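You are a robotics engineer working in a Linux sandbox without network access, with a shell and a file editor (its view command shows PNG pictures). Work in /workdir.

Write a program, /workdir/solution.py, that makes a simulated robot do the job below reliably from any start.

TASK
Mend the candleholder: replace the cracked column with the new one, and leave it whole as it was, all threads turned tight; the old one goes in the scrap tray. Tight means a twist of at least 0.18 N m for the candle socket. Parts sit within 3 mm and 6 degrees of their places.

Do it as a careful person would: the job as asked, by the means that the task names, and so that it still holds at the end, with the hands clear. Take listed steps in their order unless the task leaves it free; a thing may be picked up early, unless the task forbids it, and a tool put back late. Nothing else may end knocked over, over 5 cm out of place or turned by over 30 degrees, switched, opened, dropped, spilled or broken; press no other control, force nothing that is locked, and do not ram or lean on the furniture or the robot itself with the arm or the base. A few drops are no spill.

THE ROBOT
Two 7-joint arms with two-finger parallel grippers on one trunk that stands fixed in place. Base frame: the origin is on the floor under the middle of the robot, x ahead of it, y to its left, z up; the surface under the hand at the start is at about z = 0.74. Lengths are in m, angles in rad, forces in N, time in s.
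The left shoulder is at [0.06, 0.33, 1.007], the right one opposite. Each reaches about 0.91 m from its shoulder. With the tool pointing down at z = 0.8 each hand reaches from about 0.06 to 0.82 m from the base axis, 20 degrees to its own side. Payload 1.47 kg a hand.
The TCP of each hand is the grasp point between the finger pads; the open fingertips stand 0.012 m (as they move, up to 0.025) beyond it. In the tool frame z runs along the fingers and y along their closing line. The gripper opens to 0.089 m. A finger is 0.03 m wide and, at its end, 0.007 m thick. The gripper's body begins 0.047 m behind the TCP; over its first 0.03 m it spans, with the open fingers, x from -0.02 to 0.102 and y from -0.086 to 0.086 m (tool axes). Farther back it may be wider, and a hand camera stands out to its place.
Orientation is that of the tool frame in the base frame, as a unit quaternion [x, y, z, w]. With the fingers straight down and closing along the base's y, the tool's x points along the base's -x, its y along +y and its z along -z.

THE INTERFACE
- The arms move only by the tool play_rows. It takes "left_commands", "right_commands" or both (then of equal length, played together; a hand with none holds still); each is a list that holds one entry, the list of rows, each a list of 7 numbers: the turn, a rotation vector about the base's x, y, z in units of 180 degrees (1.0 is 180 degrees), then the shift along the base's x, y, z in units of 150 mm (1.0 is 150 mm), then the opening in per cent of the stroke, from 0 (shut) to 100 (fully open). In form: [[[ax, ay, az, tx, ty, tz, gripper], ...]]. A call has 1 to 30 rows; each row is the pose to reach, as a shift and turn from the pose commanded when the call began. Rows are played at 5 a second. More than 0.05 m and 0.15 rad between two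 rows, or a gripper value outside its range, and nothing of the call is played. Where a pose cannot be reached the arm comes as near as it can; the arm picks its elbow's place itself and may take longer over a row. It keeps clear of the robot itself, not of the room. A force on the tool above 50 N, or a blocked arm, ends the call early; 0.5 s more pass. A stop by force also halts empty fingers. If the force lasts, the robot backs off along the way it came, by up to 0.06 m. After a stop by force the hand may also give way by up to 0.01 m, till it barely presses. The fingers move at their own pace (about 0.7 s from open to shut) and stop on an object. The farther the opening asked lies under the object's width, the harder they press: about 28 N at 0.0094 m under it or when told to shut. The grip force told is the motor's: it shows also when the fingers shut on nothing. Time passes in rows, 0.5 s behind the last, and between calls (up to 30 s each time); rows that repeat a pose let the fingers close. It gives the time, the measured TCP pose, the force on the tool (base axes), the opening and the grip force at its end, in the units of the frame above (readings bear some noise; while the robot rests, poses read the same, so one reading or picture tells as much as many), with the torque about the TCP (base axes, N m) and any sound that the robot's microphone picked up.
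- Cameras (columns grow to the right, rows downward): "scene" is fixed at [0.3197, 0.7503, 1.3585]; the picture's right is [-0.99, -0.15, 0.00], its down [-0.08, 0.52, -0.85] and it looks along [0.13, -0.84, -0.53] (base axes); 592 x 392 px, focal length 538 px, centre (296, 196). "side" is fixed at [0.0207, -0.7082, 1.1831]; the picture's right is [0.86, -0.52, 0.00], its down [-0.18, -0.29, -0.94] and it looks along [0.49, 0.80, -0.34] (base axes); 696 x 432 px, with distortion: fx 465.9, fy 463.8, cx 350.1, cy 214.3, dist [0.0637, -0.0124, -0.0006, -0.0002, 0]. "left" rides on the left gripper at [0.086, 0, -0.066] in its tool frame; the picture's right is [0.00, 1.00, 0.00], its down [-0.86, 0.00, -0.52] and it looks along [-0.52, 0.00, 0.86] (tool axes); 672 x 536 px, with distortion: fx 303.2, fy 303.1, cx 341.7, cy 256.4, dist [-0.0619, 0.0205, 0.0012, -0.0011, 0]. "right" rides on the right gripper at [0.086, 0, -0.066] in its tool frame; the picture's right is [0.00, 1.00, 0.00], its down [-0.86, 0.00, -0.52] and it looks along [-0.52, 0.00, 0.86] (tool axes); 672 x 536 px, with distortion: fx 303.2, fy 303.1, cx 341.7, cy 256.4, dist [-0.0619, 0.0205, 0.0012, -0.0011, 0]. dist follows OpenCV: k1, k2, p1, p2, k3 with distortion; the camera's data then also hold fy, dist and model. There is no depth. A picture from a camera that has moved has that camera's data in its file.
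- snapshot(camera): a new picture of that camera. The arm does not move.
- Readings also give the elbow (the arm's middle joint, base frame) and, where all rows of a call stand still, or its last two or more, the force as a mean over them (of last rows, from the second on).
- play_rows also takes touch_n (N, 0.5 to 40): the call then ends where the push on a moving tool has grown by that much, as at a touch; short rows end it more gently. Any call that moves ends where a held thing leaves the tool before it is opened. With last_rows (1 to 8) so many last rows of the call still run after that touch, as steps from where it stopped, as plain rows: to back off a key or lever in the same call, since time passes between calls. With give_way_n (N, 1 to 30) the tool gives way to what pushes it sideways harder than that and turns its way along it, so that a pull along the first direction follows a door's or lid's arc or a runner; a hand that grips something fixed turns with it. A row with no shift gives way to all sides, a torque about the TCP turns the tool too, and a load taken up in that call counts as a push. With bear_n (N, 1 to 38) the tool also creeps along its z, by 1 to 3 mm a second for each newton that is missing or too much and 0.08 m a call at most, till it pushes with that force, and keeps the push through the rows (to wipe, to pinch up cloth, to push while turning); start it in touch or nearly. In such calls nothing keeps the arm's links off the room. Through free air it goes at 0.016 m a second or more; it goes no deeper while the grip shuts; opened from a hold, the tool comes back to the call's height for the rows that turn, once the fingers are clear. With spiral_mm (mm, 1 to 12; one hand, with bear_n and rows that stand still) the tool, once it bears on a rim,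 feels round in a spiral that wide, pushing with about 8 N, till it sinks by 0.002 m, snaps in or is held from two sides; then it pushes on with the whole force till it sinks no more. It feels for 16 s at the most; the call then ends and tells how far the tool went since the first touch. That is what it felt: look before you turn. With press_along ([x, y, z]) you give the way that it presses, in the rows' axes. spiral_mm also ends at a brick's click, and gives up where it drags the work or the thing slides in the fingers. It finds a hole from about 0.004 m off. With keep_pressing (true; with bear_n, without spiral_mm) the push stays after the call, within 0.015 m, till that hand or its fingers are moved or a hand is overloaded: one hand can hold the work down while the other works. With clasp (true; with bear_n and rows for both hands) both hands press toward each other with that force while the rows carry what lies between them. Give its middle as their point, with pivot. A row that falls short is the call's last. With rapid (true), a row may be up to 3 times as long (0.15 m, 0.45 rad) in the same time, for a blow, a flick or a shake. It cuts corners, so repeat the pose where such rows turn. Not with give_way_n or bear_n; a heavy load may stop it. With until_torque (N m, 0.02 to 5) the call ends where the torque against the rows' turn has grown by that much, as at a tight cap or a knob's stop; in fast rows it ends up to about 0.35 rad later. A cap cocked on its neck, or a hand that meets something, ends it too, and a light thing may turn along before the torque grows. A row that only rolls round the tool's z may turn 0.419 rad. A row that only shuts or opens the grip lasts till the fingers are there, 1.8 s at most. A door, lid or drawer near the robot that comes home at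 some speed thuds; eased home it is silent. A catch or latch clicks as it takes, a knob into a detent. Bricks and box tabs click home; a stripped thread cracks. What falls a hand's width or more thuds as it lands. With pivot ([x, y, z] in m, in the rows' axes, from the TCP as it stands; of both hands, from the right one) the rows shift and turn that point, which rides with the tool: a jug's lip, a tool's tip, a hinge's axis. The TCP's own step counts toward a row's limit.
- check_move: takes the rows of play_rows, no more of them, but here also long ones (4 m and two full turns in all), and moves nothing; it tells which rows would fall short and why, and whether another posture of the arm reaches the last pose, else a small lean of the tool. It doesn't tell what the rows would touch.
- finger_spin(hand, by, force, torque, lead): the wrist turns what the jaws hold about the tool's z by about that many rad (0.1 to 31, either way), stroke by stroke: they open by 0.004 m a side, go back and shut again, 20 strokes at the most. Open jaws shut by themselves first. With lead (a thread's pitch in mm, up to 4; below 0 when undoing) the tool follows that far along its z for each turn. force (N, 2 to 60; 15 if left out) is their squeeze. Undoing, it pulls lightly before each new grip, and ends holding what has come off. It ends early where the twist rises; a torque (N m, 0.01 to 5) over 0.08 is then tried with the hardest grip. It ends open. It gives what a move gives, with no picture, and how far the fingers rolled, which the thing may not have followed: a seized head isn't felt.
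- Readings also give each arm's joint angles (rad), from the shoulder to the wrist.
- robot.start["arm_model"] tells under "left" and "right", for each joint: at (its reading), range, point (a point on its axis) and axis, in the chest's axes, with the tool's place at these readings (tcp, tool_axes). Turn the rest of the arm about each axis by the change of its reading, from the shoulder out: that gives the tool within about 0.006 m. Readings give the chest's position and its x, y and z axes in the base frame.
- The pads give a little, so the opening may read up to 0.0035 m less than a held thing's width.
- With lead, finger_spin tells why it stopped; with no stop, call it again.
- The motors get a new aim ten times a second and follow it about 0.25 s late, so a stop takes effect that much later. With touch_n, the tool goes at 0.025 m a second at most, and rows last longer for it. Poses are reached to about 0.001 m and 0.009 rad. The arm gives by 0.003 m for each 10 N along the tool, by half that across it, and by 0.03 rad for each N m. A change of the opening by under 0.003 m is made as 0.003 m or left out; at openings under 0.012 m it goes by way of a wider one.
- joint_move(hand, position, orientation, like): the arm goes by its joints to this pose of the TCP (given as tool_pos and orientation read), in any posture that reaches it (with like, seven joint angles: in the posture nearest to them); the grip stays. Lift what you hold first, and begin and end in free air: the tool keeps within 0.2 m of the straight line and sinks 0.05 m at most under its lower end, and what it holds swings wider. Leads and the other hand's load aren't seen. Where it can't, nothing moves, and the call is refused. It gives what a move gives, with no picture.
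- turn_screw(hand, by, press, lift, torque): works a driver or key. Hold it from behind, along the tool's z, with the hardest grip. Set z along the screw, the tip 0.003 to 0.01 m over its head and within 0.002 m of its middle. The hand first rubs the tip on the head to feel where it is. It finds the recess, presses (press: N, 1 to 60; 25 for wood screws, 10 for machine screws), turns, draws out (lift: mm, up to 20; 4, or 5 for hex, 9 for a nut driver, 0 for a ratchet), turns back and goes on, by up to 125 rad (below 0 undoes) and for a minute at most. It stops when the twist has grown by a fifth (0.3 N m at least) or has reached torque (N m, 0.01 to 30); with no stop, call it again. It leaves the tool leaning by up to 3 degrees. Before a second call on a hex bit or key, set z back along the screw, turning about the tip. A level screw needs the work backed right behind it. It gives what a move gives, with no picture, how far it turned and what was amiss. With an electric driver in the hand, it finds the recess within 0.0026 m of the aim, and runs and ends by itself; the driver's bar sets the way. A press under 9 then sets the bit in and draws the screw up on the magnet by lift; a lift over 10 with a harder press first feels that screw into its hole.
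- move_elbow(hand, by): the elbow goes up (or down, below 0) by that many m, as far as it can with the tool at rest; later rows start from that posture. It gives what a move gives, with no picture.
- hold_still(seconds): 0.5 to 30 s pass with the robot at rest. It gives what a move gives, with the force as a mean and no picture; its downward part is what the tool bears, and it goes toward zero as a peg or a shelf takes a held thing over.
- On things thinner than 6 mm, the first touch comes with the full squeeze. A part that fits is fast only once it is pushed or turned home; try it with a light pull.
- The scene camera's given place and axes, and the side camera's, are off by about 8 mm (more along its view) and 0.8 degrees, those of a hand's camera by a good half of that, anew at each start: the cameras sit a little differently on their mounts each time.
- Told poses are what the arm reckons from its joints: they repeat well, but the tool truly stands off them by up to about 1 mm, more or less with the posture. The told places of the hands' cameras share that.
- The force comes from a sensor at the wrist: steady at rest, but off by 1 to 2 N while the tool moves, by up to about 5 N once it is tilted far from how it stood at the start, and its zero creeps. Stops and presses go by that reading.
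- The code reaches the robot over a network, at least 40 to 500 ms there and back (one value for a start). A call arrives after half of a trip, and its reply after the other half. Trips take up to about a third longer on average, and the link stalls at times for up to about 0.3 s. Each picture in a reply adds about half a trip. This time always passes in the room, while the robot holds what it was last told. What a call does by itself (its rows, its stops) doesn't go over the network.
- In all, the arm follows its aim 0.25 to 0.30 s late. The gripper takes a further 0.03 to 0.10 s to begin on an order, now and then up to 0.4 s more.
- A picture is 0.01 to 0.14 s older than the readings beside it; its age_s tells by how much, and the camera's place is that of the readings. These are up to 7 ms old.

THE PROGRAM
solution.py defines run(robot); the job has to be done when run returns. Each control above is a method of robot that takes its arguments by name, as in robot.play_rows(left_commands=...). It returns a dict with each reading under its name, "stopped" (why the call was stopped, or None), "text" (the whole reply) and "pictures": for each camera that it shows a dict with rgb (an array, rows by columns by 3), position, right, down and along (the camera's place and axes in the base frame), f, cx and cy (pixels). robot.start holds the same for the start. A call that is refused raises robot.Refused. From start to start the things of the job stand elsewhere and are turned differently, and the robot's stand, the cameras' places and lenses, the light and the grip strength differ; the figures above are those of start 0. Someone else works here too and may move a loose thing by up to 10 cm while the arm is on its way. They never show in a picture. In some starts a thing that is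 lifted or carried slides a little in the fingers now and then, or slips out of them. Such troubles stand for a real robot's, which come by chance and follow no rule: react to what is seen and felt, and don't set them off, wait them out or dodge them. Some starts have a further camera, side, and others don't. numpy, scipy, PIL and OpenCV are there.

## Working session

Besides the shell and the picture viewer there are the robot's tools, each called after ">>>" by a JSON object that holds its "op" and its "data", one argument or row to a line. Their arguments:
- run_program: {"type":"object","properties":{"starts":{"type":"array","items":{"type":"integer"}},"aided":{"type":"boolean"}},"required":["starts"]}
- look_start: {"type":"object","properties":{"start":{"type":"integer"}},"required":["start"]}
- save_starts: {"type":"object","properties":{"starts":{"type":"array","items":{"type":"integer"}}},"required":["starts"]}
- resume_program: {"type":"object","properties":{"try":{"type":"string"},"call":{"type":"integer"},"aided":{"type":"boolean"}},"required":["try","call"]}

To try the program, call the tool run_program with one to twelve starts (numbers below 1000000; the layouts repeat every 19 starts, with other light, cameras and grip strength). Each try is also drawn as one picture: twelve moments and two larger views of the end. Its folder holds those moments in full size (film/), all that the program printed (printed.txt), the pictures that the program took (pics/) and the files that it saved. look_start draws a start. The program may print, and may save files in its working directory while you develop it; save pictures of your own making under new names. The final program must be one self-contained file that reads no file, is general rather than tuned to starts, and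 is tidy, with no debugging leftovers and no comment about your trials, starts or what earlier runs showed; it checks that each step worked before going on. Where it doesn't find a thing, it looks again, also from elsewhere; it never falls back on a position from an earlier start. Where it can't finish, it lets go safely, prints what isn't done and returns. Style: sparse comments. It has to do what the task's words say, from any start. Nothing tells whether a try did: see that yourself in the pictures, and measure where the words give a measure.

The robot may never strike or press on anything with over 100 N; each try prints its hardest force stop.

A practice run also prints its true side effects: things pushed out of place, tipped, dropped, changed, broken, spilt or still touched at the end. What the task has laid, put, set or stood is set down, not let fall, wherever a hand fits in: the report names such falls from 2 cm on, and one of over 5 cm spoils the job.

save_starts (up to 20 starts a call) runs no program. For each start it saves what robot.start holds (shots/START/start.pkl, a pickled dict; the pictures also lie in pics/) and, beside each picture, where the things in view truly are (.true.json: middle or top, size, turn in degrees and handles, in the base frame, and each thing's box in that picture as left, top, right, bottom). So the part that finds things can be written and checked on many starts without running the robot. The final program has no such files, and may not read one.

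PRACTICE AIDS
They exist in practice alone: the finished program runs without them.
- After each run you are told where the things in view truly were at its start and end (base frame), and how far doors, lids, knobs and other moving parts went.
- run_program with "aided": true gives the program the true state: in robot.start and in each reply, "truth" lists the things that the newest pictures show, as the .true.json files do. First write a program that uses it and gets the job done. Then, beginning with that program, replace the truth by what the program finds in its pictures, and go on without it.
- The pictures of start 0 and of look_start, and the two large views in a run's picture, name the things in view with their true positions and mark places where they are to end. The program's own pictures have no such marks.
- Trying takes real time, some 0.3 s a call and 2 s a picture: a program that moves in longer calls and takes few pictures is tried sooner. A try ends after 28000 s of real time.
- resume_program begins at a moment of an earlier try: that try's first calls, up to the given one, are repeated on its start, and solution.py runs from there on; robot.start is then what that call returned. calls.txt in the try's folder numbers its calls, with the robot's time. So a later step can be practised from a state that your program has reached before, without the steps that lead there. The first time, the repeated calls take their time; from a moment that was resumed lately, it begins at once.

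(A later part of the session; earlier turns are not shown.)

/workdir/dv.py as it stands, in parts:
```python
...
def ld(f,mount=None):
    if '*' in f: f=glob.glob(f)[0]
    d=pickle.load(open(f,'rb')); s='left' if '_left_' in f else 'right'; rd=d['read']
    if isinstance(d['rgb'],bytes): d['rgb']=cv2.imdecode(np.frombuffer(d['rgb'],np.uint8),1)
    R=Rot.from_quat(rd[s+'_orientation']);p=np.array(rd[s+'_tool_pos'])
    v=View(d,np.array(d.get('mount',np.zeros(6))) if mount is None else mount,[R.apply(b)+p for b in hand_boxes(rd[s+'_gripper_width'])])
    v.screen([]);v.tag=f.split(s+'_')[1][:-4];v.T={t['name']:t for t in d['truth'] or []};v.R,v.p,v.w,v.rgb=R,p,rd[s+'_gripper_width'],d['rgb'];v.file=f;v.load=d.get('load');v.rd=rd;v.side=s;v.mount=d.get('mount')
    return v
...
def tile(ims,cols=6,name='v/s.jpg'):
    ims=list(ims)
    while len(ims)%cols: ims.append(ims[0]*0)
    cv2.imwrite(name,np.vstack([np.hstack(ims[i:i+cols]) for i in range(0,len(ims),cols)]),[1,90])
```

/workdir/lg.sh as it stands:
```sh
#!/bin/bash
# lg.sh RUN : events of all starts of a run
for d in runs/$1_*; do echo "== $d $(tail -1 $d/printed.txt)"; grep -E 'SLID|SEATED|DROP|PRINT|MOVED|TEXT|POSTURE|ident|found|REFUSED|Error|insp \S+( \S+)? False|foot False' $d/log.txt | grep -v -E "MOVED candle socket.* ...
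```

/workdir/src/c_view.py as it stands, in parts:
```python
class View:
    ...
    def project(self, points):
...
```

```bash
cd /workdir && cat src/f_job.py
```

```text
class Job(Bench):
    """The steps of the repair."""

    def __init__(self, robot):
        super().__init__(robot)
        self.arm = self.left
        self.steps = [(f'take off the {part.name}', part, self.park) for part in self.stack[:0:-1]]
        self.steps.append(('put the cracked column in the tray', self.old, self.discard))
        self.steps += [(f'fit the {part.name}', part, self.assemble) for part in [self.new] + self.stack[1:]]

    def mend(self):
        self.survey()
        while self.steps:
            self.handle(*self.steps[0][1:])
            self.steps.pop(0)

    def handle(self, part, deliver):
        """Takes the part from wherever it is and delivers it, going on from what is found after each mishap."""
        for _ in range(16):
            try:
                if self.arm.load:
                    self.park(part)
                elif part not in self.stack and part not in self.loose:
                    self.find(self.arm, part, self.arm.place[:2])
                elif self.fetch(part, deliver):
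                    return deliver(part)
            except Mishap as mishap:
                print(f'Trouble with the {part.name}: {mishap}.')
        raise Stuck(f'too many mishaps with the {part.name}')

    def fetch(self, part, deliver):
        """Gets the part into the hand that will deliver it, or a step nearer to that; tells which."""
        if part in self.stack:
            self.use(self.left)
            self.take_off(part)
            return deliver != self.discard or self.left.reaches(self.tray_spot(self.left))
        thing = self.loose[part]
        needed = self.right if deliver == self.discard and not self.left.reaches(self.tray_spot(self.left)) else self.left
        other = self.right if needed is self.left else self.left
        if not needed.reaches(thing.middle) and not other.reaches(thing.middle):
            raise Stuck(f'the {part.name} is out of reach')
        self.use(needed if needed.reaches(thing.middle) else other, part)
        if self.arm is needed and not thing.upright and deliver != self.discard:
            self.stand_up(part)
            return False
        self.pick(part)
        return self.arm is needed

    def use(self, arm, part=None):
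        """Changes to this arm; its camera is measured on the part before its first use."""
        if arm is not self.arm:
            self.rest(self.arm)
            self.arm = arm
        if not arm.camera.sets:
            views = list(itertools.islice(self.look_outs(arm), 2))
            thing, score = search(views[:1], part, self.loose[part].middle, 0.15, [self.loose[part].axis])
            self.loose[part] = thing if score > 0.6 else self.loose[part]
            thing = arm.camera.calibrate(views + self.circle(arm, self.loose[part], 3), self.loose[part], [])
            if not thing:
                del self.loose[part]
                raise Mishap('it is not where it was')
            self.loose[part] = thing

    def grasp(self, part, thing):
        arm = self.arm
        arm.jaws(0)
        if not 0.6 * part.radius < arm.width / 2 < (part.radius + 0.003 if thing.upright else STROKE):
            arm.release()
            raise Mishap('the fingers did not close on it')
        load = arm.in_hand(thing)
        arm.load = load.moved([0, -load.middle[1], 0])

    def inspect(self):
        """Measures how the load sits in the fingers, and tells whether that is as it was taken."""
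        arm = self.arm
        view, axes = arm.look(self.things()), arm.turn.as_matrix().T
        freedom = np.vstack([np.hstack([0.001 * axes, 0 * axes]), np.r_[0, 0, 0, 0.02 * axes[1]]])
        found = fit([view], arm.held, freedom, (3, 2, 2))
        if view.agreement(found, 0.25) < 0.45 or np.linalg.norm(found.base - arm.held.base) > 0.003:
            return False
        arm.load = arm.in_hand(found)
        return True

    def take_off(self, part):
        arm = self.left
        arm.jaws(part.gap)
        seen, options = self.sight_holder(), None
        if not seen or seen.tilt > 0.1:
            arm.jaws(part.gap + 0.025)
        if seen and seen.tilt > 0.1:
            # fingers that close along its lean set it straight
            options = [(bearing(seen.axis) + turn, arm.width) for turn in (np.pi / 2, -np.pi / 2)]
        place = level(self.foot.base, part.seat + part.hold)
        self.travel(arm, level(place, arm.place[2]), self.choose_yaw(arm, place, self.foot, options)[0])
        if not self.reach_down(place) or not self.check_foot(arm.look()):
            arm.shift(UP * 0.07)
            raise Mishap('the candleholder is not where it was')
        arm.settle(level(self.foot.base, place[2]))
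        rise = 0 if part is not self.socket else self.unscrew() if self.screwed else THREAD
        self.stack.remove(part)
        self.grasp(part, part.at(level(self.foot.base, part.seat + rise)))
        self.draw_off(part)

    def reach_down(self, place, pitch=0.0):
        """Goes gently to the place, and tells whether nothing was in the way."""
        return not self.arm.go(place, pitch, 0.005, touch_n=5) or self.arm.place[2] < place[2] + 0.003

    def draw_off(self, part):
        """Lifts the load straight up, clear of the holder; if it won't come, puts it back."""
        arm, top = self.left, self.holder().top
        for _ in range(3):
            if not arm.shift(UP * (top + 0.022 + arm.hang - arm.place[2]), 0.005, touch_n=6):
                return
            if arm.held.bottom < top:
                break
        arm.shift(UP * (part.seat - 0.01 - arm.held.bottom), 0.004, touch_n=7)
        arm.release()
        self.screwed |= part is self.socket
        raise Mishap('it did not come off cleanly')

    def regrip(self, wrist, rise):
        """A new grip on the socket, which stands so much over its seat; gives the force on the open hand."""
        arm = self.left
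        arm.jaws(0.042)
        arm.roll_to(wrist)
        if not self.check_foot(arm.look()):
            arm.shift(UP * 0.06)
            raise Mishap('the candleholder is not where it was')
        arm.settle(level(self.foot.base, self.socket.seat + self.socket.hold + np.clip(rise, 0.001, THREAD)))
        unloaded = arm.force
        arm.jaws(0)
        return unloaded

    def unscrew(self):
        """Turns the socket until it lifts without the holder's weight; gives its height over the seat."""
        arm, turned = self.left, 0.0
        for stroke in range(12):
            unloaded = self.regrip(-SWEEP / 2, turned * LEAD)
            if stroke == 0:
                # a firm push keeps the foot from turning while the thread is still tight
                arm.roll(0.8, 0.1, bear_n=12)
            jammed = arm.roll(SWEEP / 2 - arm.wrist, 0.35, bear_n=2, until_torque=0.15)
            turned += arm.wrist + SWEEP / 2
            if jammed or turned * LEAD > THREAD:
                place = arm.place
                stopped = arm.go(place + UP * 0.005, pace=0.001, touch_n=10)
                if not stopped and unloaded - arm.force < 2.5:
                    self.screwed = False
                    return THREAD + arm.place[2] - place[2]
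                arm.go(place, pace=0.002)
        raise Stuck('the candle socket does not come off')

    def screw_on(self):
        arm, self.screwed = self.left, True
        turned = min(0.9, arm.wrist + 2.6)
        arm.roll(-turned, bear_n=4)
        for _ in range(10):
            self.regrip(SWEEP / 2, THREAD - turned * LEAD)
            slack = arm.torque
            stopped = arm.roll(-SWEEP, 0.25, bear_n=10, until_torque=0.15)
            turned += SWEEP / 2 - arm.wrist
            if stopped and turned * LEAD < 0.7 * THREAD and arm.torque - slack > 0.1:
                break
            if stopped and self.tighten(slack):
                return
        arm.release()
        raise Mishap('its thread does not run home')

    def tighten(self, slack):
        """Turns on in small steps until the twist is well over what is asked, or grows no more."""
        arm, twists = self.left, [0.0]
        while len(twists) < 16 and arm.wrist > -2.8 and twists[-1] < 0.3:
            arm.roll(-0.07, 0.04, bear_n=8, keep_pressing=True)
            twists.append(arm.torque - max(slack, 0))
            if max(twists[:-2], default=0) > max(TIGHT, *twists[-2:]):
                break
        print(f'The candle socket took a twist of {max(twists):.2f} N m.')
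        return max(twists) > TIGHT

    def grip_options(self, thing):
        """Yaws to take a lying part with, best across its axis, and the opening for each."""
        if abs(thing.axis[2]) > 0.5:
            return None
        turns = np.radians([180, 0, 165, -165, 15, -15, 150, -150, 30, -30, 90, -90, 135, -135, 45, -45])
        widths = thing.height * np.abs(np.sin(turns)) + 2 * thing.radius * np.abs(np.cos(turns))
        return [(bearing(thing.axis) + turn, min(width + 0.025, STROKE))
                for turn, width in zip(turns, widths) if width < STROKE - 0.012]

    def sight_part(self, part):
        """Hovers over the part, turned so as to take it, and measures its place."""
        arm = self.arm
        arm.jaws(part.gap)
        for _ in range(4):
            thing = self.loose[part]
            place = thing.grip_place(0)
            yaw, opening = self.choose_yaw(arm, place, part, self.grip_options(thing))
            self.travel(arm, level(place, thing.top + 0.045), yaw)
            view = arm.look(self.things(part))
            for radius in 0.04, 0.15:
                found, score = search([view], part, thing.middle, radius, [thing.axis], thing.bottom)
                if score > 0.7:
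                    break
            else:
                break
            self.loose[part] = found
            if distance(found.middle, thing.middle) < 0.012:
                if abs(opening - arm.width) > 0.004:
                    arm.jaws(opening)
                return self.loose.pop(part)
            if not arm.reaches(found.middle):
                raise Mishap('it has been moved out of reach')
        del self.loose[part]
        raise Mishap('it is not where it was')

    def pick(self, part):
        """Takes the part from the table, from above."""
        arm = self.arm
        thing = self.sight_part(part)
        arm.go(level(thing.grip_place(0), arm.place[2]))
        reached = self.reach_down(thing.grip_place(0))
        view = arm.look(self.things())
        thing = fit([view], thing)
        if not reached or view.agreement(thing, 1) < 0.27:
            arm.shift(UP * 0.07)
            raise Mishap('it is not where it was')
        arm.settle(thing.grip_place(0))
        self.grasp(part, thing)
        arm.shift(UP * 0.03, 0.01)

    def stand_up(self, part):
        """Lays a fallen part out in the open, top outward; if it is there, turns it a quarter toward upright."""
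        arm = self.arm
        thing, spot = self.loose[part], self.roomy_spot(arm, part)
        outward = bearing(thing.axis) if abs(thing.axis[2]) < 0.5 else arm.azimuth(thing.middle)
        if distance(thing.middle, spot) > 0.05 or abs(wrap(outward - arm.azimuth(spot))) > 0.45:
            self.pick(part)
            best = arm.azimuth(spot) - np.arctan2(arm.load.axis[1], -arm.load.axis[0] - 0.01)
            options = [(best + turn, arm.width) for turn in (0, 0.8, -0.8)]
            self.carry(spot, self.choose_yaw(arm, level(spot, 1), None, options)[0])
            self.leave(part, self.set_down(spot))
            return
        thing = self.sight_part(part)
        yaw = np.pi + (bearing(thing.axis) if abs(thing.axis[2]) < 0.5 else outward)
        place = thing.grip_place(yaw, LEAN)
        arm.follow([np.array([*place + facing(yaw, LEAN).apply([0, 0, -0.07]), arm.unwound(place, yaw), LEAN])])
        arm.go(place, LEAN, 0.005, touch_n=4)
        self.grasp(part, thing)
        arm.go(arm.place + UP * (0.03 + max(part.waist, part.radius)), LEAN, 0.01)
        goal = 0 if thing.tilt < 2.5 else part.lying_tilt()
        self.leave(part, self.set_down(place[:2], max(LEAN + goal - thing.tilt, -1.2)))

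    def carry(self, xy, yaw=None):
        """Brings the load a little over the floor, with the hand so turned that it can go on down."""
        arm, floor = self.arm, self.floor(xy)
        if yaw is None:
            yaw = self.choose_yaw(arm, level(xy, floor + arm.drop))[0]
        self.travel(arm, level(xy, (TABLE if floor == TABLE else TRAY_RIM) + 0.024 + arm.hang), yaw)

    def set_down(self, xy, pitch=0.0):
        """Sets the load on the floor by touch and lets go; gives it as it should rest there."""
        arm, floor = self.arm, self.floor(xy)
        if pitch:
            arm.go(arm.place, pitch)
        if distance(xy, arm.held.middle) > 0.006:
            arm.go(arm.place + level(xy - arm.held.middle[:2], 0), pitch)
        if not arm.shift(UP * (floor - 0.02 - arm.held.bottom), 0.004, touch_n=3):
            raise Mishap('it did not touch down')
        if arm.held.bottom > floor + 0.01 and self.inspect():
            self.room[distance(GRID, xy) < 0.1] = 0
            arm.shift(UP * 0.03)
            raise Mishap('something is in its way')
        held = arm.held
        arm.release()
        if abs(pitch) > 0.2:
            arm.go(level(arm.place, held.top + 0.06), pitch)
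            arm.go(level(held.middle, held.top + 0.06))
        return held.resting(held.middle, max(held.attitudes(), key=lambda axis: axis @ held.axis), floor)

    def leave(self, part, thing):
        """Checks that the part rests where it was put."""
        found, score = search([self.arm.look(self.things())], part, thing.middle, 0.04, [thing.axis], thing.bottom)
        if score > 0.7 and thing.upright:
            self.loose[part] = found
        elif not self.identify(self.arm, part, found if score > 0.7 else thing):
            raise Mishap('it does not rest where it was put')

    def park(self, part):
        relay = self.arm is self.right or part is self.old
        spot = self.free_spot(part, [self.left, self.right] if relay else [self.left])
        self.carry(spot)
        self.leave(part, self.set_down(spot))

    def tray_spot(self, arm):
        """The tray's middle, or a place a little nearer if that is far."""
        middle = self.tray[0]
        return middle + unit(arm.shoulder - middle) * np.clip(distance(middle, arm.shoulder) - REACH + 0.02, 0, 0.018)

    def discard(self, part):
        arm = self.arm
        for _ in range(4):
            spot = self.tray_spot(arm)
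            if not arm.reaches(spot):
                raise Mishap('the tray is out of reach')
            self.carry(spot)
            self.find_tray(arm, arm.look())
            if distance(self.tray_spot(arm), arm.place) < 0.015:
                self.leave(part, self.set_down(self.tray_spot(arm)))
                if distance(self.loose[part].middle, self.tray[0]) < TRAY_HALF:
                    return
                break
        raise Mishap('it is not in the tray')

    def assemble(self, part):
        """Lowers the load onto the holder and feels that it is home."""
        arm = self.left
        home, top = part.seat + (THREAD if part is self.socket else 0), self.holder().top
        if not self.inspect():
            raise Mishap('it has slid in the fingers')
        for _ in range(4):
            yaw = self.choose_yaw(arm, level(self.foot.base, home + arm.drop), self.foot)[0]
            self.travel(arm, level(self.foot.base, top + 0.022 + arm.hang), yaw)
            view = arm.look()
            if self.check_foot(view):
                break
            self.find_holder([view])
        else:
            raise Mishap('the candleholder is not where it was')
        start = arm.place + level(self.foot.base, top + 0.004) - arm.held.base
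        arm.settle(level(start, arm.place[2]))
        if not arm.go(start, pace=0.005, touch_n=5):
            arm.settle(start)
        if not self.push_home(home):
            self.draw_off(part)
            raise Mishap('it does not go home')
        arm.load = None
        self.stack.append(part)
        if part is self.socket:
            self.screw_on()
        arm.release()
        seen = self.seated([arm.look()])
        if not seen or seen.tilt > 0.1:
            seen = self.sight_holder()
        if not seen or seen.tilt > 0.1:
            raise Mishap('it does not sit straight')

    def push_home(self, home):
        """Lowers the load till it bears, feeling for the hole if it stops on a rim; tells whether it is home."""
        arm = self.left
        for feel in False, True:
            if feel:
                arm.play(np.zeros((5, 6)), bear_n=8, spiral_mm=4)
                if abs(arm.held.base[2] - home) < 0.002:
                    return True
            bears = arm.shift(UP * (home - 0.006 - arm.held.base[2]), 0.004, touch_n=7)
            if not bears or arm.held.base[2] < home + 0.0025:
                return bears
        return False

    def finish(self):
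        """Sets down whatever is still held and takes the hand clear."""
        arm = self.arm
        if arm.load:
            try:
                self.park(arm.load)
            except (Mishap, Stuck):
                if arm.load:
                    arm.shift(UP * (TABLE - 0.02 - arm.held.bottom), 0.005, touch_n=3)
        if arm.grip == 0:
            arm.release()
        self.rest(arm)


def run(robot):
    job = Job(robot)
    try:
        job.mend()
        print('The candleholder is mended.')
    except (Stuck, Mishap, robot.Refused) as reason:
        print(f'Stopped: {reason}. Not done:', '; '.join(step[0] for step in job.steps))
    try:
        job.finish()
    except (Mishap, robot.Refused) as reason:
        print(f'The hand could not be taken clear: {reason}.')
```

```bash
cd /workdir && cat src/z_debug.py x3.py x4.py dv.py; ls runs | tail -30
```

```text
# ---- development logging only ----
import builtins, pickle, sys, traceback, time
np.set_printoptions(precision=2, suppress=True, linewidth=200)
_f = open('log.txt', 'w')
_S = dict(t=0, n=0, calls=0, T={}, last={}, job=None, ref=None)
_N = {'cracked column': 'cracked column', 'new column': 'new column', 'gallery': 'brass gallery', 'candle socket': 'candle socket', 'candle': 'beeswax stub', 'chimney': 'glass chimney'}
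def log(*a): builtins.print('%d %.1f' % (_S['calls'], _S['t']), *a, file=_f, flush=True)
def print(*a):
    log('PRINT', *a)
    if not str(a[0]).startswith('Trouble'): builtins.print(str(a[0])[:90])
def _where():
    return [f.name for f in traceback.extract_stack() if f.name not in ('call', '_where', '<lambda>', 'play', 'follow', 'look', 'run', '_run', 'mend', 'handle', 'wrapped') and 'solution' in f.filename]
class _Robot:
    def __init__(s, r):
        s.r = r; s.start = r.start; s.Refused = r.Refused; _S['last'] = dict(r.start)
        _S['T'] = {t['name']: t for t in r.start.get('truth', []) if 'centre' in t}
    def __getattr__(s, name):
        def call(**k):
            _S['calls'] += 1
            try: r = getattr(s.r, name)(**k)
            except s.r.Refused as e:
                log('REFUSED', name, e, _where()); raise
            _S['last'].update(r); _S['t'] = r.get('t', _S['t']); job = _S['job']; L = _S['last']
            side = 'right' if 'right_commands' in k or k.get('camera') == 'right' else 'left'
            arm = getattr(job, side) if job else None
            p = np.array(L[side + '_tool_pos']); R = Rot.from_quat(L[side + '_orientation'])
            held = _N[arm.load.name] if arm and arm.load else None
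            for t in r.get('truth', []):
                n = t['name']
                if 'centre' not in t: continue
                c = np.array(t['centre'])
                if n == held:
                    rel = R.inv().apply(c - p); ref = _S['ref']
                    if ref is None or ref[2] != n or np.linalg.norm(rel - ref[0]) > 0.0022 or abs(t['tilt'] - ref[1]) > 2:
                        log('  HELD' if ref is None or ref[2] != n else '  SLID', n, np.round(rel * 1e3, 1), 'tilt', t['tilt'], 'w', L[side + '_gripper_width'], 'z', p[2], _where()); _S['ref'] = (rel, t['tilt'], n)
                elif n in _S['T'] and np.linalg.norm(c - _S['T'][n]['centre']) > 0.0035:
                    log('  MOVED', n, _S['T'][n]['centre'], '->', t['centre'], t['yaw'], 'tilt', t['tilt'], 'hand', p.tolist(), _where())
                _S['T'][n] = t
            if not held: _S['ref'] = None
            if name == 'snapshot':
                d = dict(r['pictures'][k['camera']]); d['truth'] = r.get('truth'); d['read'] = {a: b for a, b in L.items() if a.startswith(('left_', 'right_'))}
                d['mount'] = arm.camera.mount.tolist(); d['load'] = arm.load and (arm.load.name, arm.load.base.tolist(), arm.load.axis.tolist())
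                d['rgb'] = cv2.imencode('.png', np.asarray(d['rgb']))[1].tobytes()
                pickle.dump(d, open('snap_%03d_%s_%s.pkl' % (_S['n'], side, '-'.join(_where()[-2:])), 'wb')); _S['n'] += 1
            elif name == 'play_rows':
                ex = [l for l in r['text'].split('\n') if not l.startswith(('left_', 'right_', 'chest', 't:', 'taken')) and 'joints allow' not in l and 'as much as' not in l and 'torque grew' not in l]
                opts = {a: b for a, b in k.items() if 'commands' not in a}
                if ex: log('  TEXT', ex, _where())
                if opts: log('   .', opts, bool(r['stopped']), p.tolist(), 'F', L[side + '_ft_force'], 'Tz', L[side + '_ft_torque'][2], 'w', L[side + '_gripper_width'], 'j7', L[side + '_joint angles'][6], 'footyaw', _S['T'].get('marble foot', {}).get('yaw'), _where())
                if L[side + '_elbow'][2] < 1.05 or abs(L[side + '_joint angles'][6]) > 2.95: log('  POSTURE', L[side + '_elbow'], L[side + '_joint angles'], _where())
            return r
        return call
def _trace(cls, name, after):
    f = getattr(cls, name)
    def wrapped(self, *a, **k):
        r = f(self, *a, **k); after(self, r, *a); return r
    setattr(cls, name, wrapped)
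def _err(thing, name):
    t = _S['T'].get(name)
    return np.round((thing.middle - t['centre'])[:3] * 1e3, 1) if t else None
_trace(Job, '__init__', lambda s, r, *a: _S.update(job=s))
_trace(Camera, 'calibrate', lambda s, r, *a: log('  cal', s.mount[:3] * 1e3, np.degrees(s.mount[3:]), r and _err(r, 'marble foot')))
_trace(Bench, 'check_foot', lambda s, r, *a: log('  foot', r, s.foot.base[:2] * 1e3, _err(s.foot, 'marble foot')))
_trace(Job, 'inspect', lambda s, r: log('  insp', s.arm.load.name, r, s.arm.load.base * 1e3, 'lean %.1f' % np.degrees(s.arm.load.axis[0]), 'err', _err(s.arm.held, _N[s.arm.load.name]), _S['n'] - 1))
_trace(Bench, 'identify', lambda s, r, arm, part, t: log('  ident', part.name, r, r and (s.loose[part].middle, s.loose[part].axis, _err(s.loose[part], _N[part.name])), 'true tilt', _S['T'].get(_N[part.name], {}).get('tilt'), _S['n'] - 1))
_trace(Bench, 'find', lambda s, r, arm, part, n: log('  found', part.name, 'on seat' if part in s.stack else 'loose'))
_trace(Bench, 'seated', lambda s, r, v: (not r or r.tilt > 0) and log('  SEATED', s.stack[-1].name, r and (r.middle, np.degrees(r.tilt)), len(v), _S['n'] - 1))
_trace(Job, 'handle', lambda s, r, part, d: log('DONE', d.__name__, part.name))
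_run = run
def run(robot):
    t0 = time.process_time()
    try: (experiment if 'experiment' in globals() else _run)(_Robot(robot))
    except Exception:
        log(traceback.format_exc()); builtins.print(traceback.format_exc()[-900:])
    builtins.print('t', _S['t'], 'calls', _S['calls'], 'pics', _S['n'], 'cpu', round(time.process_time() - t0))
_rng = None; _drops = [0]
_play = Arm.play
def _dropping(self, rows, **options):
    global _rng
    if _rng is None: _rng = np.random.default_rng(int(abs(self.robot.start['left_tool_pos'][0] * 1e4) + np.asarray(self.robot.start['pictures']['left']['rgb'])[:9, :9].sum()))
    rows = np.array(rows)
    hit = np.flatnonzero(_rng.random(len(rows)) < 0.014)
    if not self.load or 'bear_n' in options or not len(hit) or _drops[0] >= 5 or self.held.bottom + rows[hit[0], 5] < TABLE + 0.012 or not rows.any():
        return _play(self, rows, **options)
    k = hit[0]; _drops[0] += 1
    if 'touch_n' in options and rows[k, 5] < 0 and self.held.bottom + rows[k, 5] < 0.87 and distance(self.place, _S['job'].foot.base) < .02: return _play(self, rows, **options)
    use = np.vstack([rows[:k + 2], np.repeat(rows[min(k + 1, len(rows) - 1)][None], 7, 0)])[:30]
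    grip = [0] * k + [min(100, 100 * (self.width + 0.008) / STROKE)] * 4 + [0] * 30
    name = self.load.name
    reply = self.robot.play_rows(**{self.side + '_commands': [[[*map(float, r[:3] / np.pi), *map(float, r[3:] / 0.15), float(g)] for r, g in zip(use, grip)]]})
    self.read(reply); t = _S['T'][_N[name]]
    log('DROP', name, 'hand', np.round(self.place, 3).tolist(), 'off foot %.3f' % distance(self.place, _S['job'].foot.base), '->', t['centre'], 'tilt', t['tilt'], 'off foot %.3f' % distance(t['centre'], _S['job'].foot.base), 'w', self.width)
    if self.width < 0.012:
        self.load = None
        raise Mishap('it is not in the fingers')
    return True
Arm.play = _dropping
def experiment(robot):
    J = Job(robot); a = J.left; J.rest(J.right)
    for r, az in (0.36, 0.55), (0.46, 0.45), (0.56, 0.5):
        spot = level(a.shoulder + r * heading(az)[:2], 0.80)
        for j7 in (-2.4, -1.9, -1.4, -0.8, 0.8, 1.4, 1.9, 2.4):
            out = []
            for pitch in (0.55, -1.25):
                if pitch < 0 and r > .5 and abs(j7) > 2: continue
                a.go(level(a.place, 0.9)); a.follow([np.array([*level(spot, .9), a.unwound(spot, az + j7 + np.pi), 0])])
                a.go(level(spot, .9), pitch); a.go(spot, pitch, touch_n=10)
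                L = _S['last']; out.append('%.0fmm j5 %.1f j6 %.1f j7 %.1f el %.2f' % (np.linalg.norm(a.place - spot) * 1e3, *L['left_joint angles'][4:], L['left_elbow'][2]))
                a.go(level(spot, .9), pitch); a.go(level(spot, .9)); L = _S['last']; out.append('back j5 %.1f el %.2f |' % (L['left_joint angles'][4], L['left_elbow'][2]))
                if L['left_elbow'][2] < 1.15:
                    try: a.read(robot.joint_move(hand='left', position=level(spot, 1.0).tolist(), orientation=facing(az + np.pi).as_quat().tolist(), like=[-az, 0, 0, 2.2, 0, 1, 0]))
                    except robot.Refused as e: out.append('refused')
                    out.append('fixed %.2f' % _S['last']['left_elbow'][2])
            builtins.print(r, j7, *out)
import glob,pickle,sys,time,types
_src=''.join(open(f'src/{f}.py').read() for f in ('a_head','b_things','c_view','d_arm','e_bench','f_job'))
exec(_src)
np.set_printoptions(precision=2,suppress=True,linewidth=200)
NAMES=dict(chimney='glass chimney',candle='beeswax stub',socket='candle socket',gallery='brass gallery',old='cracked column',new='new column',foot='marble foot',tray='scrap tray')
KEY={'chimney':'chimney','candle':'candle','candle socket':'socket','gallery':'gallery','cracked column':'old','new column':'new'}
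def ld(f,mount=None):
    if '*' in f: f=glob.glob(f)[0]
    d=pickle.load(open(f,'rb')); s='left' if '_left_' in f else 'right'; rd=d['read']
    if isinstance(d['rgb'],bytes): d['rgb']=cv2.imdecode(np.frombuffer(d['rgb'],np.uint8),1)
    R=Rot.from_quat(rd[s+'_orientation']);p=np.array(rd[s+'_tool_pos'])
    v=View(d,np.array(d.get('mount',np.zeros(6))) if mount is None else mount,[R.apply(b)+p for b in hand_boxes(rd[s+'_gripper_width'])])
    v.screen([]);v.tag=f.split(s+'_')[1][:-4];v.T={t['name']:t for t in d['truth'] or []};v.R,v.p,v.w,v.rgb=R,p,rd[s+'_gripper_width'],d['rgb'];v.file=f;v.load=d.get('load');v.rd=rd;v.side=s;v.mount=d.get('mount')
    return v
def job(v):
    """a Job set up from the truth of a snapshot"""
    J=Job(types.SimpleNamespace(start=v.rd)); J.arm=getattr(J,v.side); J.arm.look=lambda screens=():(v.screen(screens),v)[1]
    J.stack=[]; J.foot.base=level(np.array(v.T['marble foot']['centre']),TABLE) if 'marble foot' in v.T else np.array([0,0,TABLE])
    held=v.load and KEY[v.load[0]]
    for k in ('old','new','gallery','socket','candle','chimney'):
        if NAMES[k] in v.T and k!=held:
            t=true(v,k,J)
            if distance(t.base,J.foot.base)<0.01: J.stack.append(getattr(J,k))
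            else: J.loose[getattr(J,k)]=t
    if held: J.arm.load=J.arm.taken=getattr(J,held).at(v.load[1],v.load[2])
    return J
def true(v,k,J):
    t=v.T[NAMES[k]]; return getattr(J,k).at([*t['centre'][:2],t['foot_top_z'][0]])
def draw(v,things,crop=None,size=300,note=''):
    im=v.rgb[:,:,::-1].copy(); im[v.open==0]//=2
    pxs=[v.outline(t)[1] for t in things]
    if crop is None: a=np.vstack(pxs); c=(a.max(0)+a.min(0))/2;s=size/(np.ptp(a,axis=0).max()+30)
    else: c=np.array([336,268]);s=size/672
    im=cv2.warpAffine(im,np.array([[s,0,size/2-s*c[0]],[0,s,size/2-s*c[1]]]),(size,size),flags=cv2.INTER_CUBIC)
    for px,col in zip(pxs,[(0,0,255),(0,255,0),(255,255,0)]*3):
        for p in px: cv2.circle(im,tuple(np.round((p-c)*s+size/2).astype(int).tolist()),1,col,-1)
    cv2.putText(im,v.file.split('/')[1][-6:]+' '+v.file.split('snap_')[1][:3]+' '+note,(3,15),0,.5,(0,255,255),1)
    return im
def tile(ims,cols=6,name='v/s.jpg'):
    ims=list(ims)
    while len(ims)%cols: ims.append(ims[0]*0)
    cv2.imwrite(name,np.vstack([np.hstack(ims[i:i+cols]) for i in range(0,len(ims),cols)]),[1,90])
011_start9
012_start2
013_start2
014_start2
014_start8
014_start9
015_start1
015_start4
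015_start7
015_start9
016_start20
016_start23
016_start26
016_start28
016_start29
016_start30
016_start31
016_start32
016_start33
016_start34
017_start31
018_start23
018_start32
018_start33
018_start35
018_start36
018_start37
018_start38
018_start40
019_start20
```

```bash
cd /workdir && head -30 runs/018_start37/log.txt | cut -c1-200; ls runs/018_start37 | head -40; ./lg.sh 018 170 | head -150
```

```text
12 30.3   cal [0. 0. 0.] [0. 0. 0.] None
22 55.9   cal [0. 0. 0.] [0. 0. 0.] None
32 81.1   cal [0. 0. 0.] [0. 0. 0.] None
32 81.1 PRINT Stopped: the candleholder, the new column and the tray were not all made out. Not done: take off the chimney; take off the candle; take off the candle socket; take off the gallery; put t
calls.txt
film
film.png
log.txt
pics
printed.txt
snap_000_left_survey-look_outs.pkl
snap_001_left_survey-look_outs.pkl
snap_002_left_survey-circle.pkl
snap_003_left_survey-circle.pkl
snap_004_left_survey-circle.pkl
snap_005_left_survey-look_outs.pkl
snap_006_left_survey-look_outs.pkl
snap_007_left_survey-circle.pkl
snap_008_left_survey-circle.pkl
snap_009_left_survey-circle.pkl
snap_010_left_survey-look_outs.pkl
snap_011_left_survey-look_outs.pkl
snap_012_left_survey-circle.pkl
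snap_013_left_survey-circle.pkl
snap_014_left_survey-circle.pkl
solution.py
== runs/018_start23 t 1084.4 calls 592 pics 144 cpu 52
28 66.9 SLID glass chimney [-3.4 0.2 42.3] tilt 0 w 0.0502 z 0.8423 [park, set_down, shift, _dropping]
46 97.2 SLID beeswax stub [-2.1 0.6 18.4] tilt 1 w 0.0213 z 0.8254 [park, carry, travel, _dropping]
79 153.0 MOVED marble foot [0.384, 0.152, 0.797] -> [0.381, 0.15, 0.797] -160.0 tilt 1 hand [0.3824, 0.1502, 0.89] [fetch, take_off, unscrew, roll, _dropping]
79 153.0 MOVED brass gallery [0.384, 0.151, 0.847] -> [0.381, 0.149, 0.847] -160.0 tilt 1 hand [0.3824, 0.1502, 0.89] [fetch, take_off, unscrew, roll, _dropping]
79 153.0 MOVED cracked column [0.384, 0.152, 0.803] -> [0.381, 0.15, 0.804] -160.0 tilt 1 hand [0.3824, 0.1502, 0.89] [fetch, take_off, unscrew, roll, _dropping]
105 201.2 SLID candle socket [-0.8 2.2 24.3] tilt 0 w 0.0304 z 0.8093 [park, carry, travel, _dropping]
144 275.3 SLID cracked column [-1. 2. 8.6] tilt 0 w 0.0536 z 0.7876 [discard, set_down, shift, _dropping]
163 304.1 SLID new column [-1.4 2.8 94.2] tilt 0 w 0.0 z 0.8972 [assemble, settle, go, _dropping]
163 304.1 DROP new column hand [0.378, 0.146, 0.897] off foot 0.001 -> [0.375, 0.147, 0.803] tilt 0 off foot 0.003 w 0.0
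163 304.1 PRINT Trouble with the new column: it is not in the fingers.
170 317.1 found new column on seat
181 341.7 DROP new column hand [0.377, 0.147, 0.865] off foot 0.000 -> [0.376, 0.146, 0.803] tilt 0 off foot 0.002 w 0.008
181 341.7 PRINT Trouble with the new column: it is not in the fingers.
182 343.5 MOVED marble foot [0.376, 0.147, 0.797] -> [0.376, 0.147, 0.929] -156.0 tilt 0 hand [0.3768, 0.1478, 0.9988] [find, go, _dropping]
182 343.5 MOVED new column [0.376, 0.146, 0.803] -> [0.376, 0.146, 0.936] -93.0 tilt 0 hand [0.3768, 0.1478, 0.9988] [find, go, _dropping]
183 345.2 MOVED marble foot [0.376, 0.147, 0.929] -> [0.378, 0.148, 0.797] -157.0 tilt 0 hand [0.3773, 0.1467, 0.9995] [find, jaws, _dropping]
183 345.2 MOVED new column [0.376, 0.146, 0.936] -> [0.378, 0.147, 0.803] -95.0 tilt 0 hand [0.3773, 0.1467, 0.9995] [find, jaws, _dropping]
183 345.2 TEXT [heard: thud] [find, jaws, _dropping]
188 355.0 found new column on seat
226 421.1 SLID brass gallery [ 2.1 1.2 15.3] tilt 1 w 0.06 z 0.8973 [assemble, settle, go, _dropping]
256 463.4 TEXT [the left tool went since the first touch: [-0.0022, 0.0014, -0.0063], stopped in row 5 (left hand): it sank and bears again, or is held from two sides] [a
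300 542.8 PRINT The candle socket took a twist of 0.41 N m.
316 565.1 SLID beeswax stub [-315.8 74. 215.2] tilt 91 w 0.0 z 0.9653 [assemble, travel, _dropping]
316 565.1 TEXT [heard: thud] [assemble, travel, _dropping]
316 565.1 DROP candle hand [0.421, 0.187, 0.965] off foot 0.056 -> [0.397, 0.511, 0.751] tilt 91 off foot 0.363 w 0.0
316 565.1 PRINT Trouble with the candle: it is not in the fingers.
317 566.2 MOVED beeswax stub [0.397, 0.511, 0.751] -> [0.396, 0.519, 0.751] 101.0 tilt 91 hand [0.4216, 0.1869, 1.0005] [find, go, _dropping]
327 583.4 ident candle True (array([0.4 , 0.52, 0.75]), array([-0.99, -0.16, -0.02]), array([2.2, 1.7, 0.1])) true tilt 91 71
327 583.4 found candle loose
339 606.0 SLID beeswax stub [ 3.2 0.2 18.4] tilt 91 w 0.0213 z 0.8254 [fetch, stand_up, carry, travel, _dropping]
350 626.0 ident candle True (array([0.48, 0.62, 0.75]), array([ 0.15, 0.99, -0.02]), array([-0.7, 1.3, 0.1])) true tilt 91 77
371 661.6 ident candle True (array([0.48, 0.62, 0.75]), array([-0.81, -0.59, -0.02]), array([-1. , 1.4, 0.1])) true tilt 91 83
381 683.6 SLID beeswax stub [ 7.2 0.4 18. ] tilt 90 w 0.0217 z 0.825 [fetch, stand_up, carry, travel, _dropping]
392 704.1 ident candle True (array([0.48, 0.62, 0.75]), array([ 0.17, 0.98, -0.02]), array([0.6, 3.2, 0.1])) true tilt 91 89
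405 726.1 SLID beeswax stub [ 7.6 -3. 74.7] tilt 91 w 0.0 z 0.8257 [fetch, stand_up, carry, travel, _dropping]
405 726.1 TEXT [stopped in row 8 (left hand): the held thing left the tool] [fetch, stand_up, carry, travel, _dropping]
405 726.1 PRINT Trouble with the candle: it is not in the fingers.
416 748.8 ident candle True (array([0.49, 0.63, 0.75]), array([-0.56, -0.83, -0.02]), array([1. , 3.8, 0.1])) true tilt 91 95
416 748.8 found candle loose
425 768.1 SLID beeswax stub [ 1.1 1. 50. ] tilt 91 w 0.0 z 0.801 [fetch, stand_up, carry, travel, _dropping]
425 768.1 DROP candle hand [0.482, 0.631, 0.801] off foot 0.493 -> [0.484, 0.631, 0.751] tilt 91 off foot 0.494 w 0.0
425 768.1 PRINT Trouble with the candle: it is not in the fingers.
436 790.9 ident candle True (array([0.48, 0.63, 0.75]), array([-0.56, -0.83, -0.02]), array([0.3, 3.5, 0.1])) true tilt 91 101
436 790.9 found candle loose
448 815.5 SLID beeswax stub [ 5.1 0.2 17.3] tilt 91 w 0.0213 z 0.8253 [fetch, stand_up, carry, travel, _dropping]
460 837.5 ident candle True (array([0.48, 0.62, 0.75]), array([ 0.16, 0.99, -0.02]), array([-0.6, 0.7, 0.1])) true tilt 91 107
482 875.0 ident candle True (array([0.48, 0.62, 0.75]), array([-0.81, -0.58, -0.02]), array([-1. , 1.8, 0.1])) true tilt 91 113
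492 896.5 SLID beeswax stub [ 6.5 0.1 17.6] tilt 90 w 0.0217 z 0.8256 [fetch, stand_up, carry, travel, _dropping]
503 916.8 ident candle True (array([0.48, 0.62, 0.75]), array([ 0.18, 0.98, -0.02]), array([0. , 3.3, 0.1])) true tilt 91 119
526 955.8 ident candle True (array([0.48, 0.62, 0.75]), array([-0.81, -0.58, -0.02]), array([0.9, 3.4, 0.1])) true tilt 91 125
535 976.4 SLID beeswax stub [ 3.9 0.2 18. ] tilt 92 w 0.0213 z 0.826 [fetch, stand_up, carry, travel, _dropping]
546 996.6 ident candle True (array([0.48, 0.62, 0.75]), array([ 0.14, 0.99, -0.02]), array([-0.9, 1.3, 0.1])) true tilt 91 131
560 1023.3 SLID beeswax stub [-1.9 1.7 18.1] tilt 91 w 0.0213 z 0.7691 [fetch, stand_up, set_down, shift, _dropping]
569 1035.2 ident candle True (array([0.48, 0.62, 0.75]), array([-0.82, -0.57, -0.02]), array([-0.7, 2. , 0.1])) true tilt 91 137
580 1057.9 SLID beeswax stub [ 7.4 0.1 17.9] tilt 90 w 0.0213 z 0.8259 [fetch, stand_up, carry, travel, _dropping]
591 1078.8 ident candle True (array([0.48, 0.62, 0.75]), array([ 0.17, 0.99, -0.02]), array([0.3, 3.4, 0.1])) true tilt 91 143
591 1078.8 PRINT Stopped: too many mishaps with the candle. Not done: fit the candle; fit the chimney
== runs/018_start32 t 822.2 calls 418 pics 99 cpu 114
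112 201.6 DROP candle socket hand [0.432, 0.158, 0.918] off foot 0.001 -> [0.432, 0.151, 0.867] tilt 24 off foot 0.006 w 0.0
112 201.6 PRINT Trouble with the candle socket: it is not in the fingers.
118 209.2 SEATED candle socket (array([0.43, 0.15, 0.87]), np.float64(22.072135970981247)) 2 24
118 209.2 found candle socket on seat
123 219.2 SEATED candle socket (array([0.43, 0.15, 0.87]), np.float64(21.996982831955535)) 2 26
131 231.9 MOVED candle socket [0.432, 0.151, 0.867] -> [0.434, 0.158, 0.867] 33.0 tilt 0 hand [0.4324, 0.1583, 0.8861] [fetch, take_off, grasp, jaws, _dropping]
135 236.3 PRINT Trouble with the candle socket: it did not come off cleanly.
141 245.6 found candle socket on seat
259 445.5 SLID new column [-165.7 103.7 156.5] tilt 105 w 0.0 z 0.9205 [assemble, travel, _dropping]
259 445.5 DROP new column hand [0.509, 0.209, 0.92] off foot 0.094 -> [0.405, 0.374, 0.764] tilt 105 off foot 0.218 w 0.0
259 445.5 PRINT Trouble with the new column: it is not in the fingers.
270 470.2 ident new column True (array([0.4 , 0.37, 0.77]), array([-0.18, -0.95, -0.24]), array([-1. , -0. , 1.6])) true tilt 105 56
270 470.2 found new column loose
279 488.1 PRINT Trouble with the new column: it is not where it was.
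291 518.8 ident new column True (array([0.4 , 0.37, 0.77]), array([-0.18, -0.95, -0.24]), array([-1. , -0.1, 1.6])) true tilt 105 62
291 518.8 found new column loose
300 537.6 PRINT Trouble with the new column: it is not where it was.
312 568.5 ident new column True (array([0.4 , 0.37, 0.77]), array([-0.18, -0.95, -0.24]), array([-1.1, -0.1, 1.6])) true tilt 105 68
312 568.5 found new column loose
321 588.0 PRINT Trouble with the new column: it is not where it was.
333 618.7 ident new column True (array([0.4 , 0.37, 0.77]), array([-0.18, -0.95, -0.24]), array([-1.1, -0.2, 1.6])) true tilt 105 74
333 618.7 found new column loose
342 637.4 PRINT Trouble with the new column: it is not where it was.
354 668.4 ident new column True (array([0.4 , 0.37, 0.77]), array([-0.18, -0.95, -0.24]), array([-1.1, -0.3, 1.6])) true tilt 105 80
354 668.4 found new column loose
363 687.1 PRINT Trouble with the new column: it is not where it was.
375 716.4 ident new column True (array([0.4 , 0.37, 0.77]), array([-0.18, -0.95, -0.24]), array([-1. , -0.1, 1.6])) true tilt 105 86
375 716.4 found new column loose
384 735.6 PRINT Trouble with the new column: it is not where it was.
396 766.6 ident new column True (array([0.4 , 0.37, 0.77]), array([-0.18, -0.95, -0.24]), array([-1. , -0.1, 1.6])) true tilt 105 92
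396 766.6 found new column loose
405 785.3 PRINT Trouble with the new column: it is not where it was.
417 816.2 ident new column True (array([0.4 , 0.37, 0.77]), array([-0.18, -0.95, -0.24]), array([-1.2, 0.1, 1.6])) true tilt 105 98
417 816.2 found new column loose
417 816.2 PRINT Stopped: too many mishaps with the new column. Not done: fit the new column; fit the gallery; fit the candle socket; fit the candle; fit the chimney
== runs/018_start33 t 537.4 calls 268 pics 75 cpu 35
44 95.9 SLID beeswax stub [-15.8 -19.7 186. ] tilt 91 w 0.0 z 0.9372 [park, carry, travel, _dropping]
44 95.9 TEXT [heard: thud] [park, carry, travel, _dropping]
44 95.9 DROP candle hand [0.365, 0.159, 0.937] off foot 0.076 -> [0.387, 0.169, 0.751] tilt 91 off foot 0.097 w 0.0
44 95.9 PRINT Trouble with the candle: it is not in the fingers.
55 113.7 ident candle True (array([0.39, 0.17, 0.75]), array([ 0.77, 0.64, -0.02]), array([-0. , -0.2, 0.1])) true tilt 91 15
55 113.7 found candle loose
76 155.5 ident candle True (array([0.48, 0.48, 0.75]), array([-0.83, -0.56, -0.02]), array([-0.1, 0.2, 0.1])) true tilt 91 21
88 181.6 SLID beeswax stub [ 3.5 -0.3 74.7] tilt 91 w 0.0 z 0.8257 [fetch, stand_up, carry, travel, _dropping]
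88 181.6 DROP candle hand [0.48, 0.479, 0.826] off foot 0.415 -> [0.479, 0.476, 0.751] tilt 91 off foot 0.411 w 0.0
88 181.6 PRINT Trouble with the candle: it is not in the fingers.
99 201.3 ident candle True (array([0.48, 0.48, 0.75]), array([ 0.41, 0.91, -0.02]), array([1. , 2.3, 0.1])) true tilt 91 27
99 201.3 found candle loose
120 238.8 ident candle True (array([0.48, 0.48, 0.75]), array([ 0.95, 0.31, -0.02]), array([1.2, 1.6, 0.1])) true tilt 91 33
128 262.4 SLID beeswax stub [-44.7 4.2 86. ] tilt 91 w 0.0 z 0.833 [fetch, stand_up, set_down, go, _dropping]
128 262.4 DROP candle hand [0.493, 0.483, 0.833] off foot 0.423 -> [0.543, 0.496, 0.751] tilt 91 off foot 0.457 w 0.0
128 262.4 PRINT Trouble with the candle: it is not in the fingers.
140 286.7 ident candle True (array([0.54, 0.5 , 0.75]), array([-0.95, -0.3 , -0.02]), array([1.9, 0.9, 0.1])) true tilt 91 38
140 286.7 found candle loose
151 310.4 SLID beeswax stub [ 3.7 -1.1 16.7] tilt 90 w 0.0213 z 0.8257 [fetch, stand_up, carry, travel, _dropping]
161 323.6 ident candle True (array([0.48, 0.48, 0.75]), array([ 0.75, -0.66, -0.02]), array([-0.3, 1.4, 0.1])) true tilt 91 44
181 358.1 ident candle True (array([0.48, 0.48, 0.75]), array([-0.95, -0.33, -0.02]), array([-0.5, 0.2, 0.1])) true tilt 91 50
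191 381.8 SLID beeswax stub [ 1. -0.9 75. ] tilt 91 w 0.0 z 0.826 [fetch, stand_up, carry, travel, _dropping]
191 381.8 DROP candle hand [0.48, 0.48, 0.826] off foot 0.415 -> [0.48, 0.479, 0.751] tilt 91 off foot 0.414 w 0.0
191 381.8 PRINT Trouble with the candle: it is not in the fingers.
202 401.6 ident candle True (array([0.48, 0.48, 0.75]), array([ 0.36, 0.93, -0.02]), array([0.7, 1.8, 0.1])) true tilt 91 56
202 401.6 found candle loose
215 429.3 SLID beeswax stub [-1.3 1. 43.4] tilt 91 w 0.0 z 0.7944 [fetch, stand_up, set_down, shift, _dropping]
215 429.3 DROP candle hand [0.48, 0.48, 0.794] off foot 0.416 -> [0.479, 0.479, 0.751] tilt 91 off foot 0.414 w 0.0
215 429.3 PRINT Trouble with the candle: it is not in the fingers.
226 451.9 ident candle True (array([0.48, 0.48, 0.75]), array([-0.95, -0.31, -0.02]), array([1.7, 1.2, 0.1])) true tilt 91 62
226 451.9 found candle loose
237 478.2 SLID beeswax stub [ 2.4 -0.5 15.9] tilt 90 w 0.0213 z 0.7669 [fetch, stand_up, set_down, shift, _dropping]
247 495.3 ident candle True (array([0.48, 0.48, 0.75]), array([ 0.42, 0.91, -0.02]), array([0.4, 0. , 0.1])) true tilt 91 68
267 532.1 ident candle True (array([0.48, 0.48, 0.75]), array([-0.95, -0.32, -0.02]), array([-0.8, 0.4, 0.1])) true tilt 91 74
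267 532.1 PRINT Stopped: too many mishaps with the candle. Not done: take off the candle; take off the candle socket; take off the gallery; put the cracked column in the 
== runs/018_start35 t 949.7 calls 346 pics 102 cpu 285
24 63.1 SLID glass chimney [ 10.5 -15.7 158.9] tilt 0 w 0.0 z 1.0609 [park, carry, travel, _dropping]
24 63.1 TEXT [heard: thud] [park, carry, travel, _dropping]
24 63.1 DROP chimney hand [0.497, 0.254, 1.061] off foot 0.019 -> [0.513, 0.244, 0.902] tilt 0 off foot 0.000 w 0.0
24 63.1 PRINT Trouble with the chimney: it is not in the fingers.
31 76.8 found chimney on seat
160 325.1 DROP cracked column hand [0.513, 0.244, 0.89] off foot 0.000 -> [0.513, 0.244, 0.803] tilt 0 off foot 0.000 w 0.0
160 325.1 PRINT Trouble with the cracked column: it is not in the fingers.
167 339.1 found cracked column on seat
199 409.1 SLID new column [ 159.3 -136.7 184.4] tilt 105 w 0.0 z 0.949 [assemble, travel, _dropping]
199 409.1 DROP new column hand [0.513, 0.244, 0.949] off foot 0.000 -> [0.65, 0.084, 0.765] tilt 105 off foot 0.211 w 0.0
199 409.1 PRINT Trouble with the new column: it is not in the fingers.
206 422.7 SEATED new column None 2 46
219 473.8 ident new column True (array([0.65, 0.08, 0.77]), array([-0.88, -0.4 , -0.24]), array([-0.8, 0.1, 0.6])) true tilt 105 52
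219 473.8 found new column loose
222 480.9 PRINT Trouble with the new column: it is not where it was.
237 540.8 ident new column True (array([0.65, 0.08, 0.77]), array([-0.88, -0.4 , -0.24]), array([-0.7, 0.2, 0.6])) true tilt 105 59
237 540.8 found new column loose
240 547.6 PRINT Trouble with the new column: it is not where it was.
255 607.8 ident new column True (array([0.65, 0.08, 0.77]), array([-0.88, -0.4 , -0.24]), array([-0.8, 0.2, 0.6])) true tilt 105 66
```

```bash
cd /workdir && cat > t32.py <<'E'
from dv import *
ims=[]
for n in (71,72,73,74,75,77,78,79,80,81,83,84,85,86,87,89,119,125):
    v=ld(f'runs/018_start23/snap_{n:03d}_*'); t=v.T['beeswax stub']; c=v.project(np.array(t['centre']))
    im=v.rgb[:,:,::-1]; s=1.6
    im=cv2.warpAffine(im,np.array([[s,0,130-s*c[0]],[0,s,130-s*c[1]]]),(260,260),flags=cv2.INTER_CUBIC)
    for d,col in (([.03,0,0],(0,0,255)),([0,.03,0],(0,255,0))):
        q=(v.project(np.array(t['centre'])+d)-c)*s*.6
        cv2.line(im,(40,220),(int(40+q[0]),int(220+q[1])),col,2)
    cv2.putText(im,f"{n} {v.tag[:18]} {t['yaw']}",(3,15),0,.45,(0,255,255),1); ims.append(im)
tile(ims)
E
python t32.py
```

```text
(no output)
```

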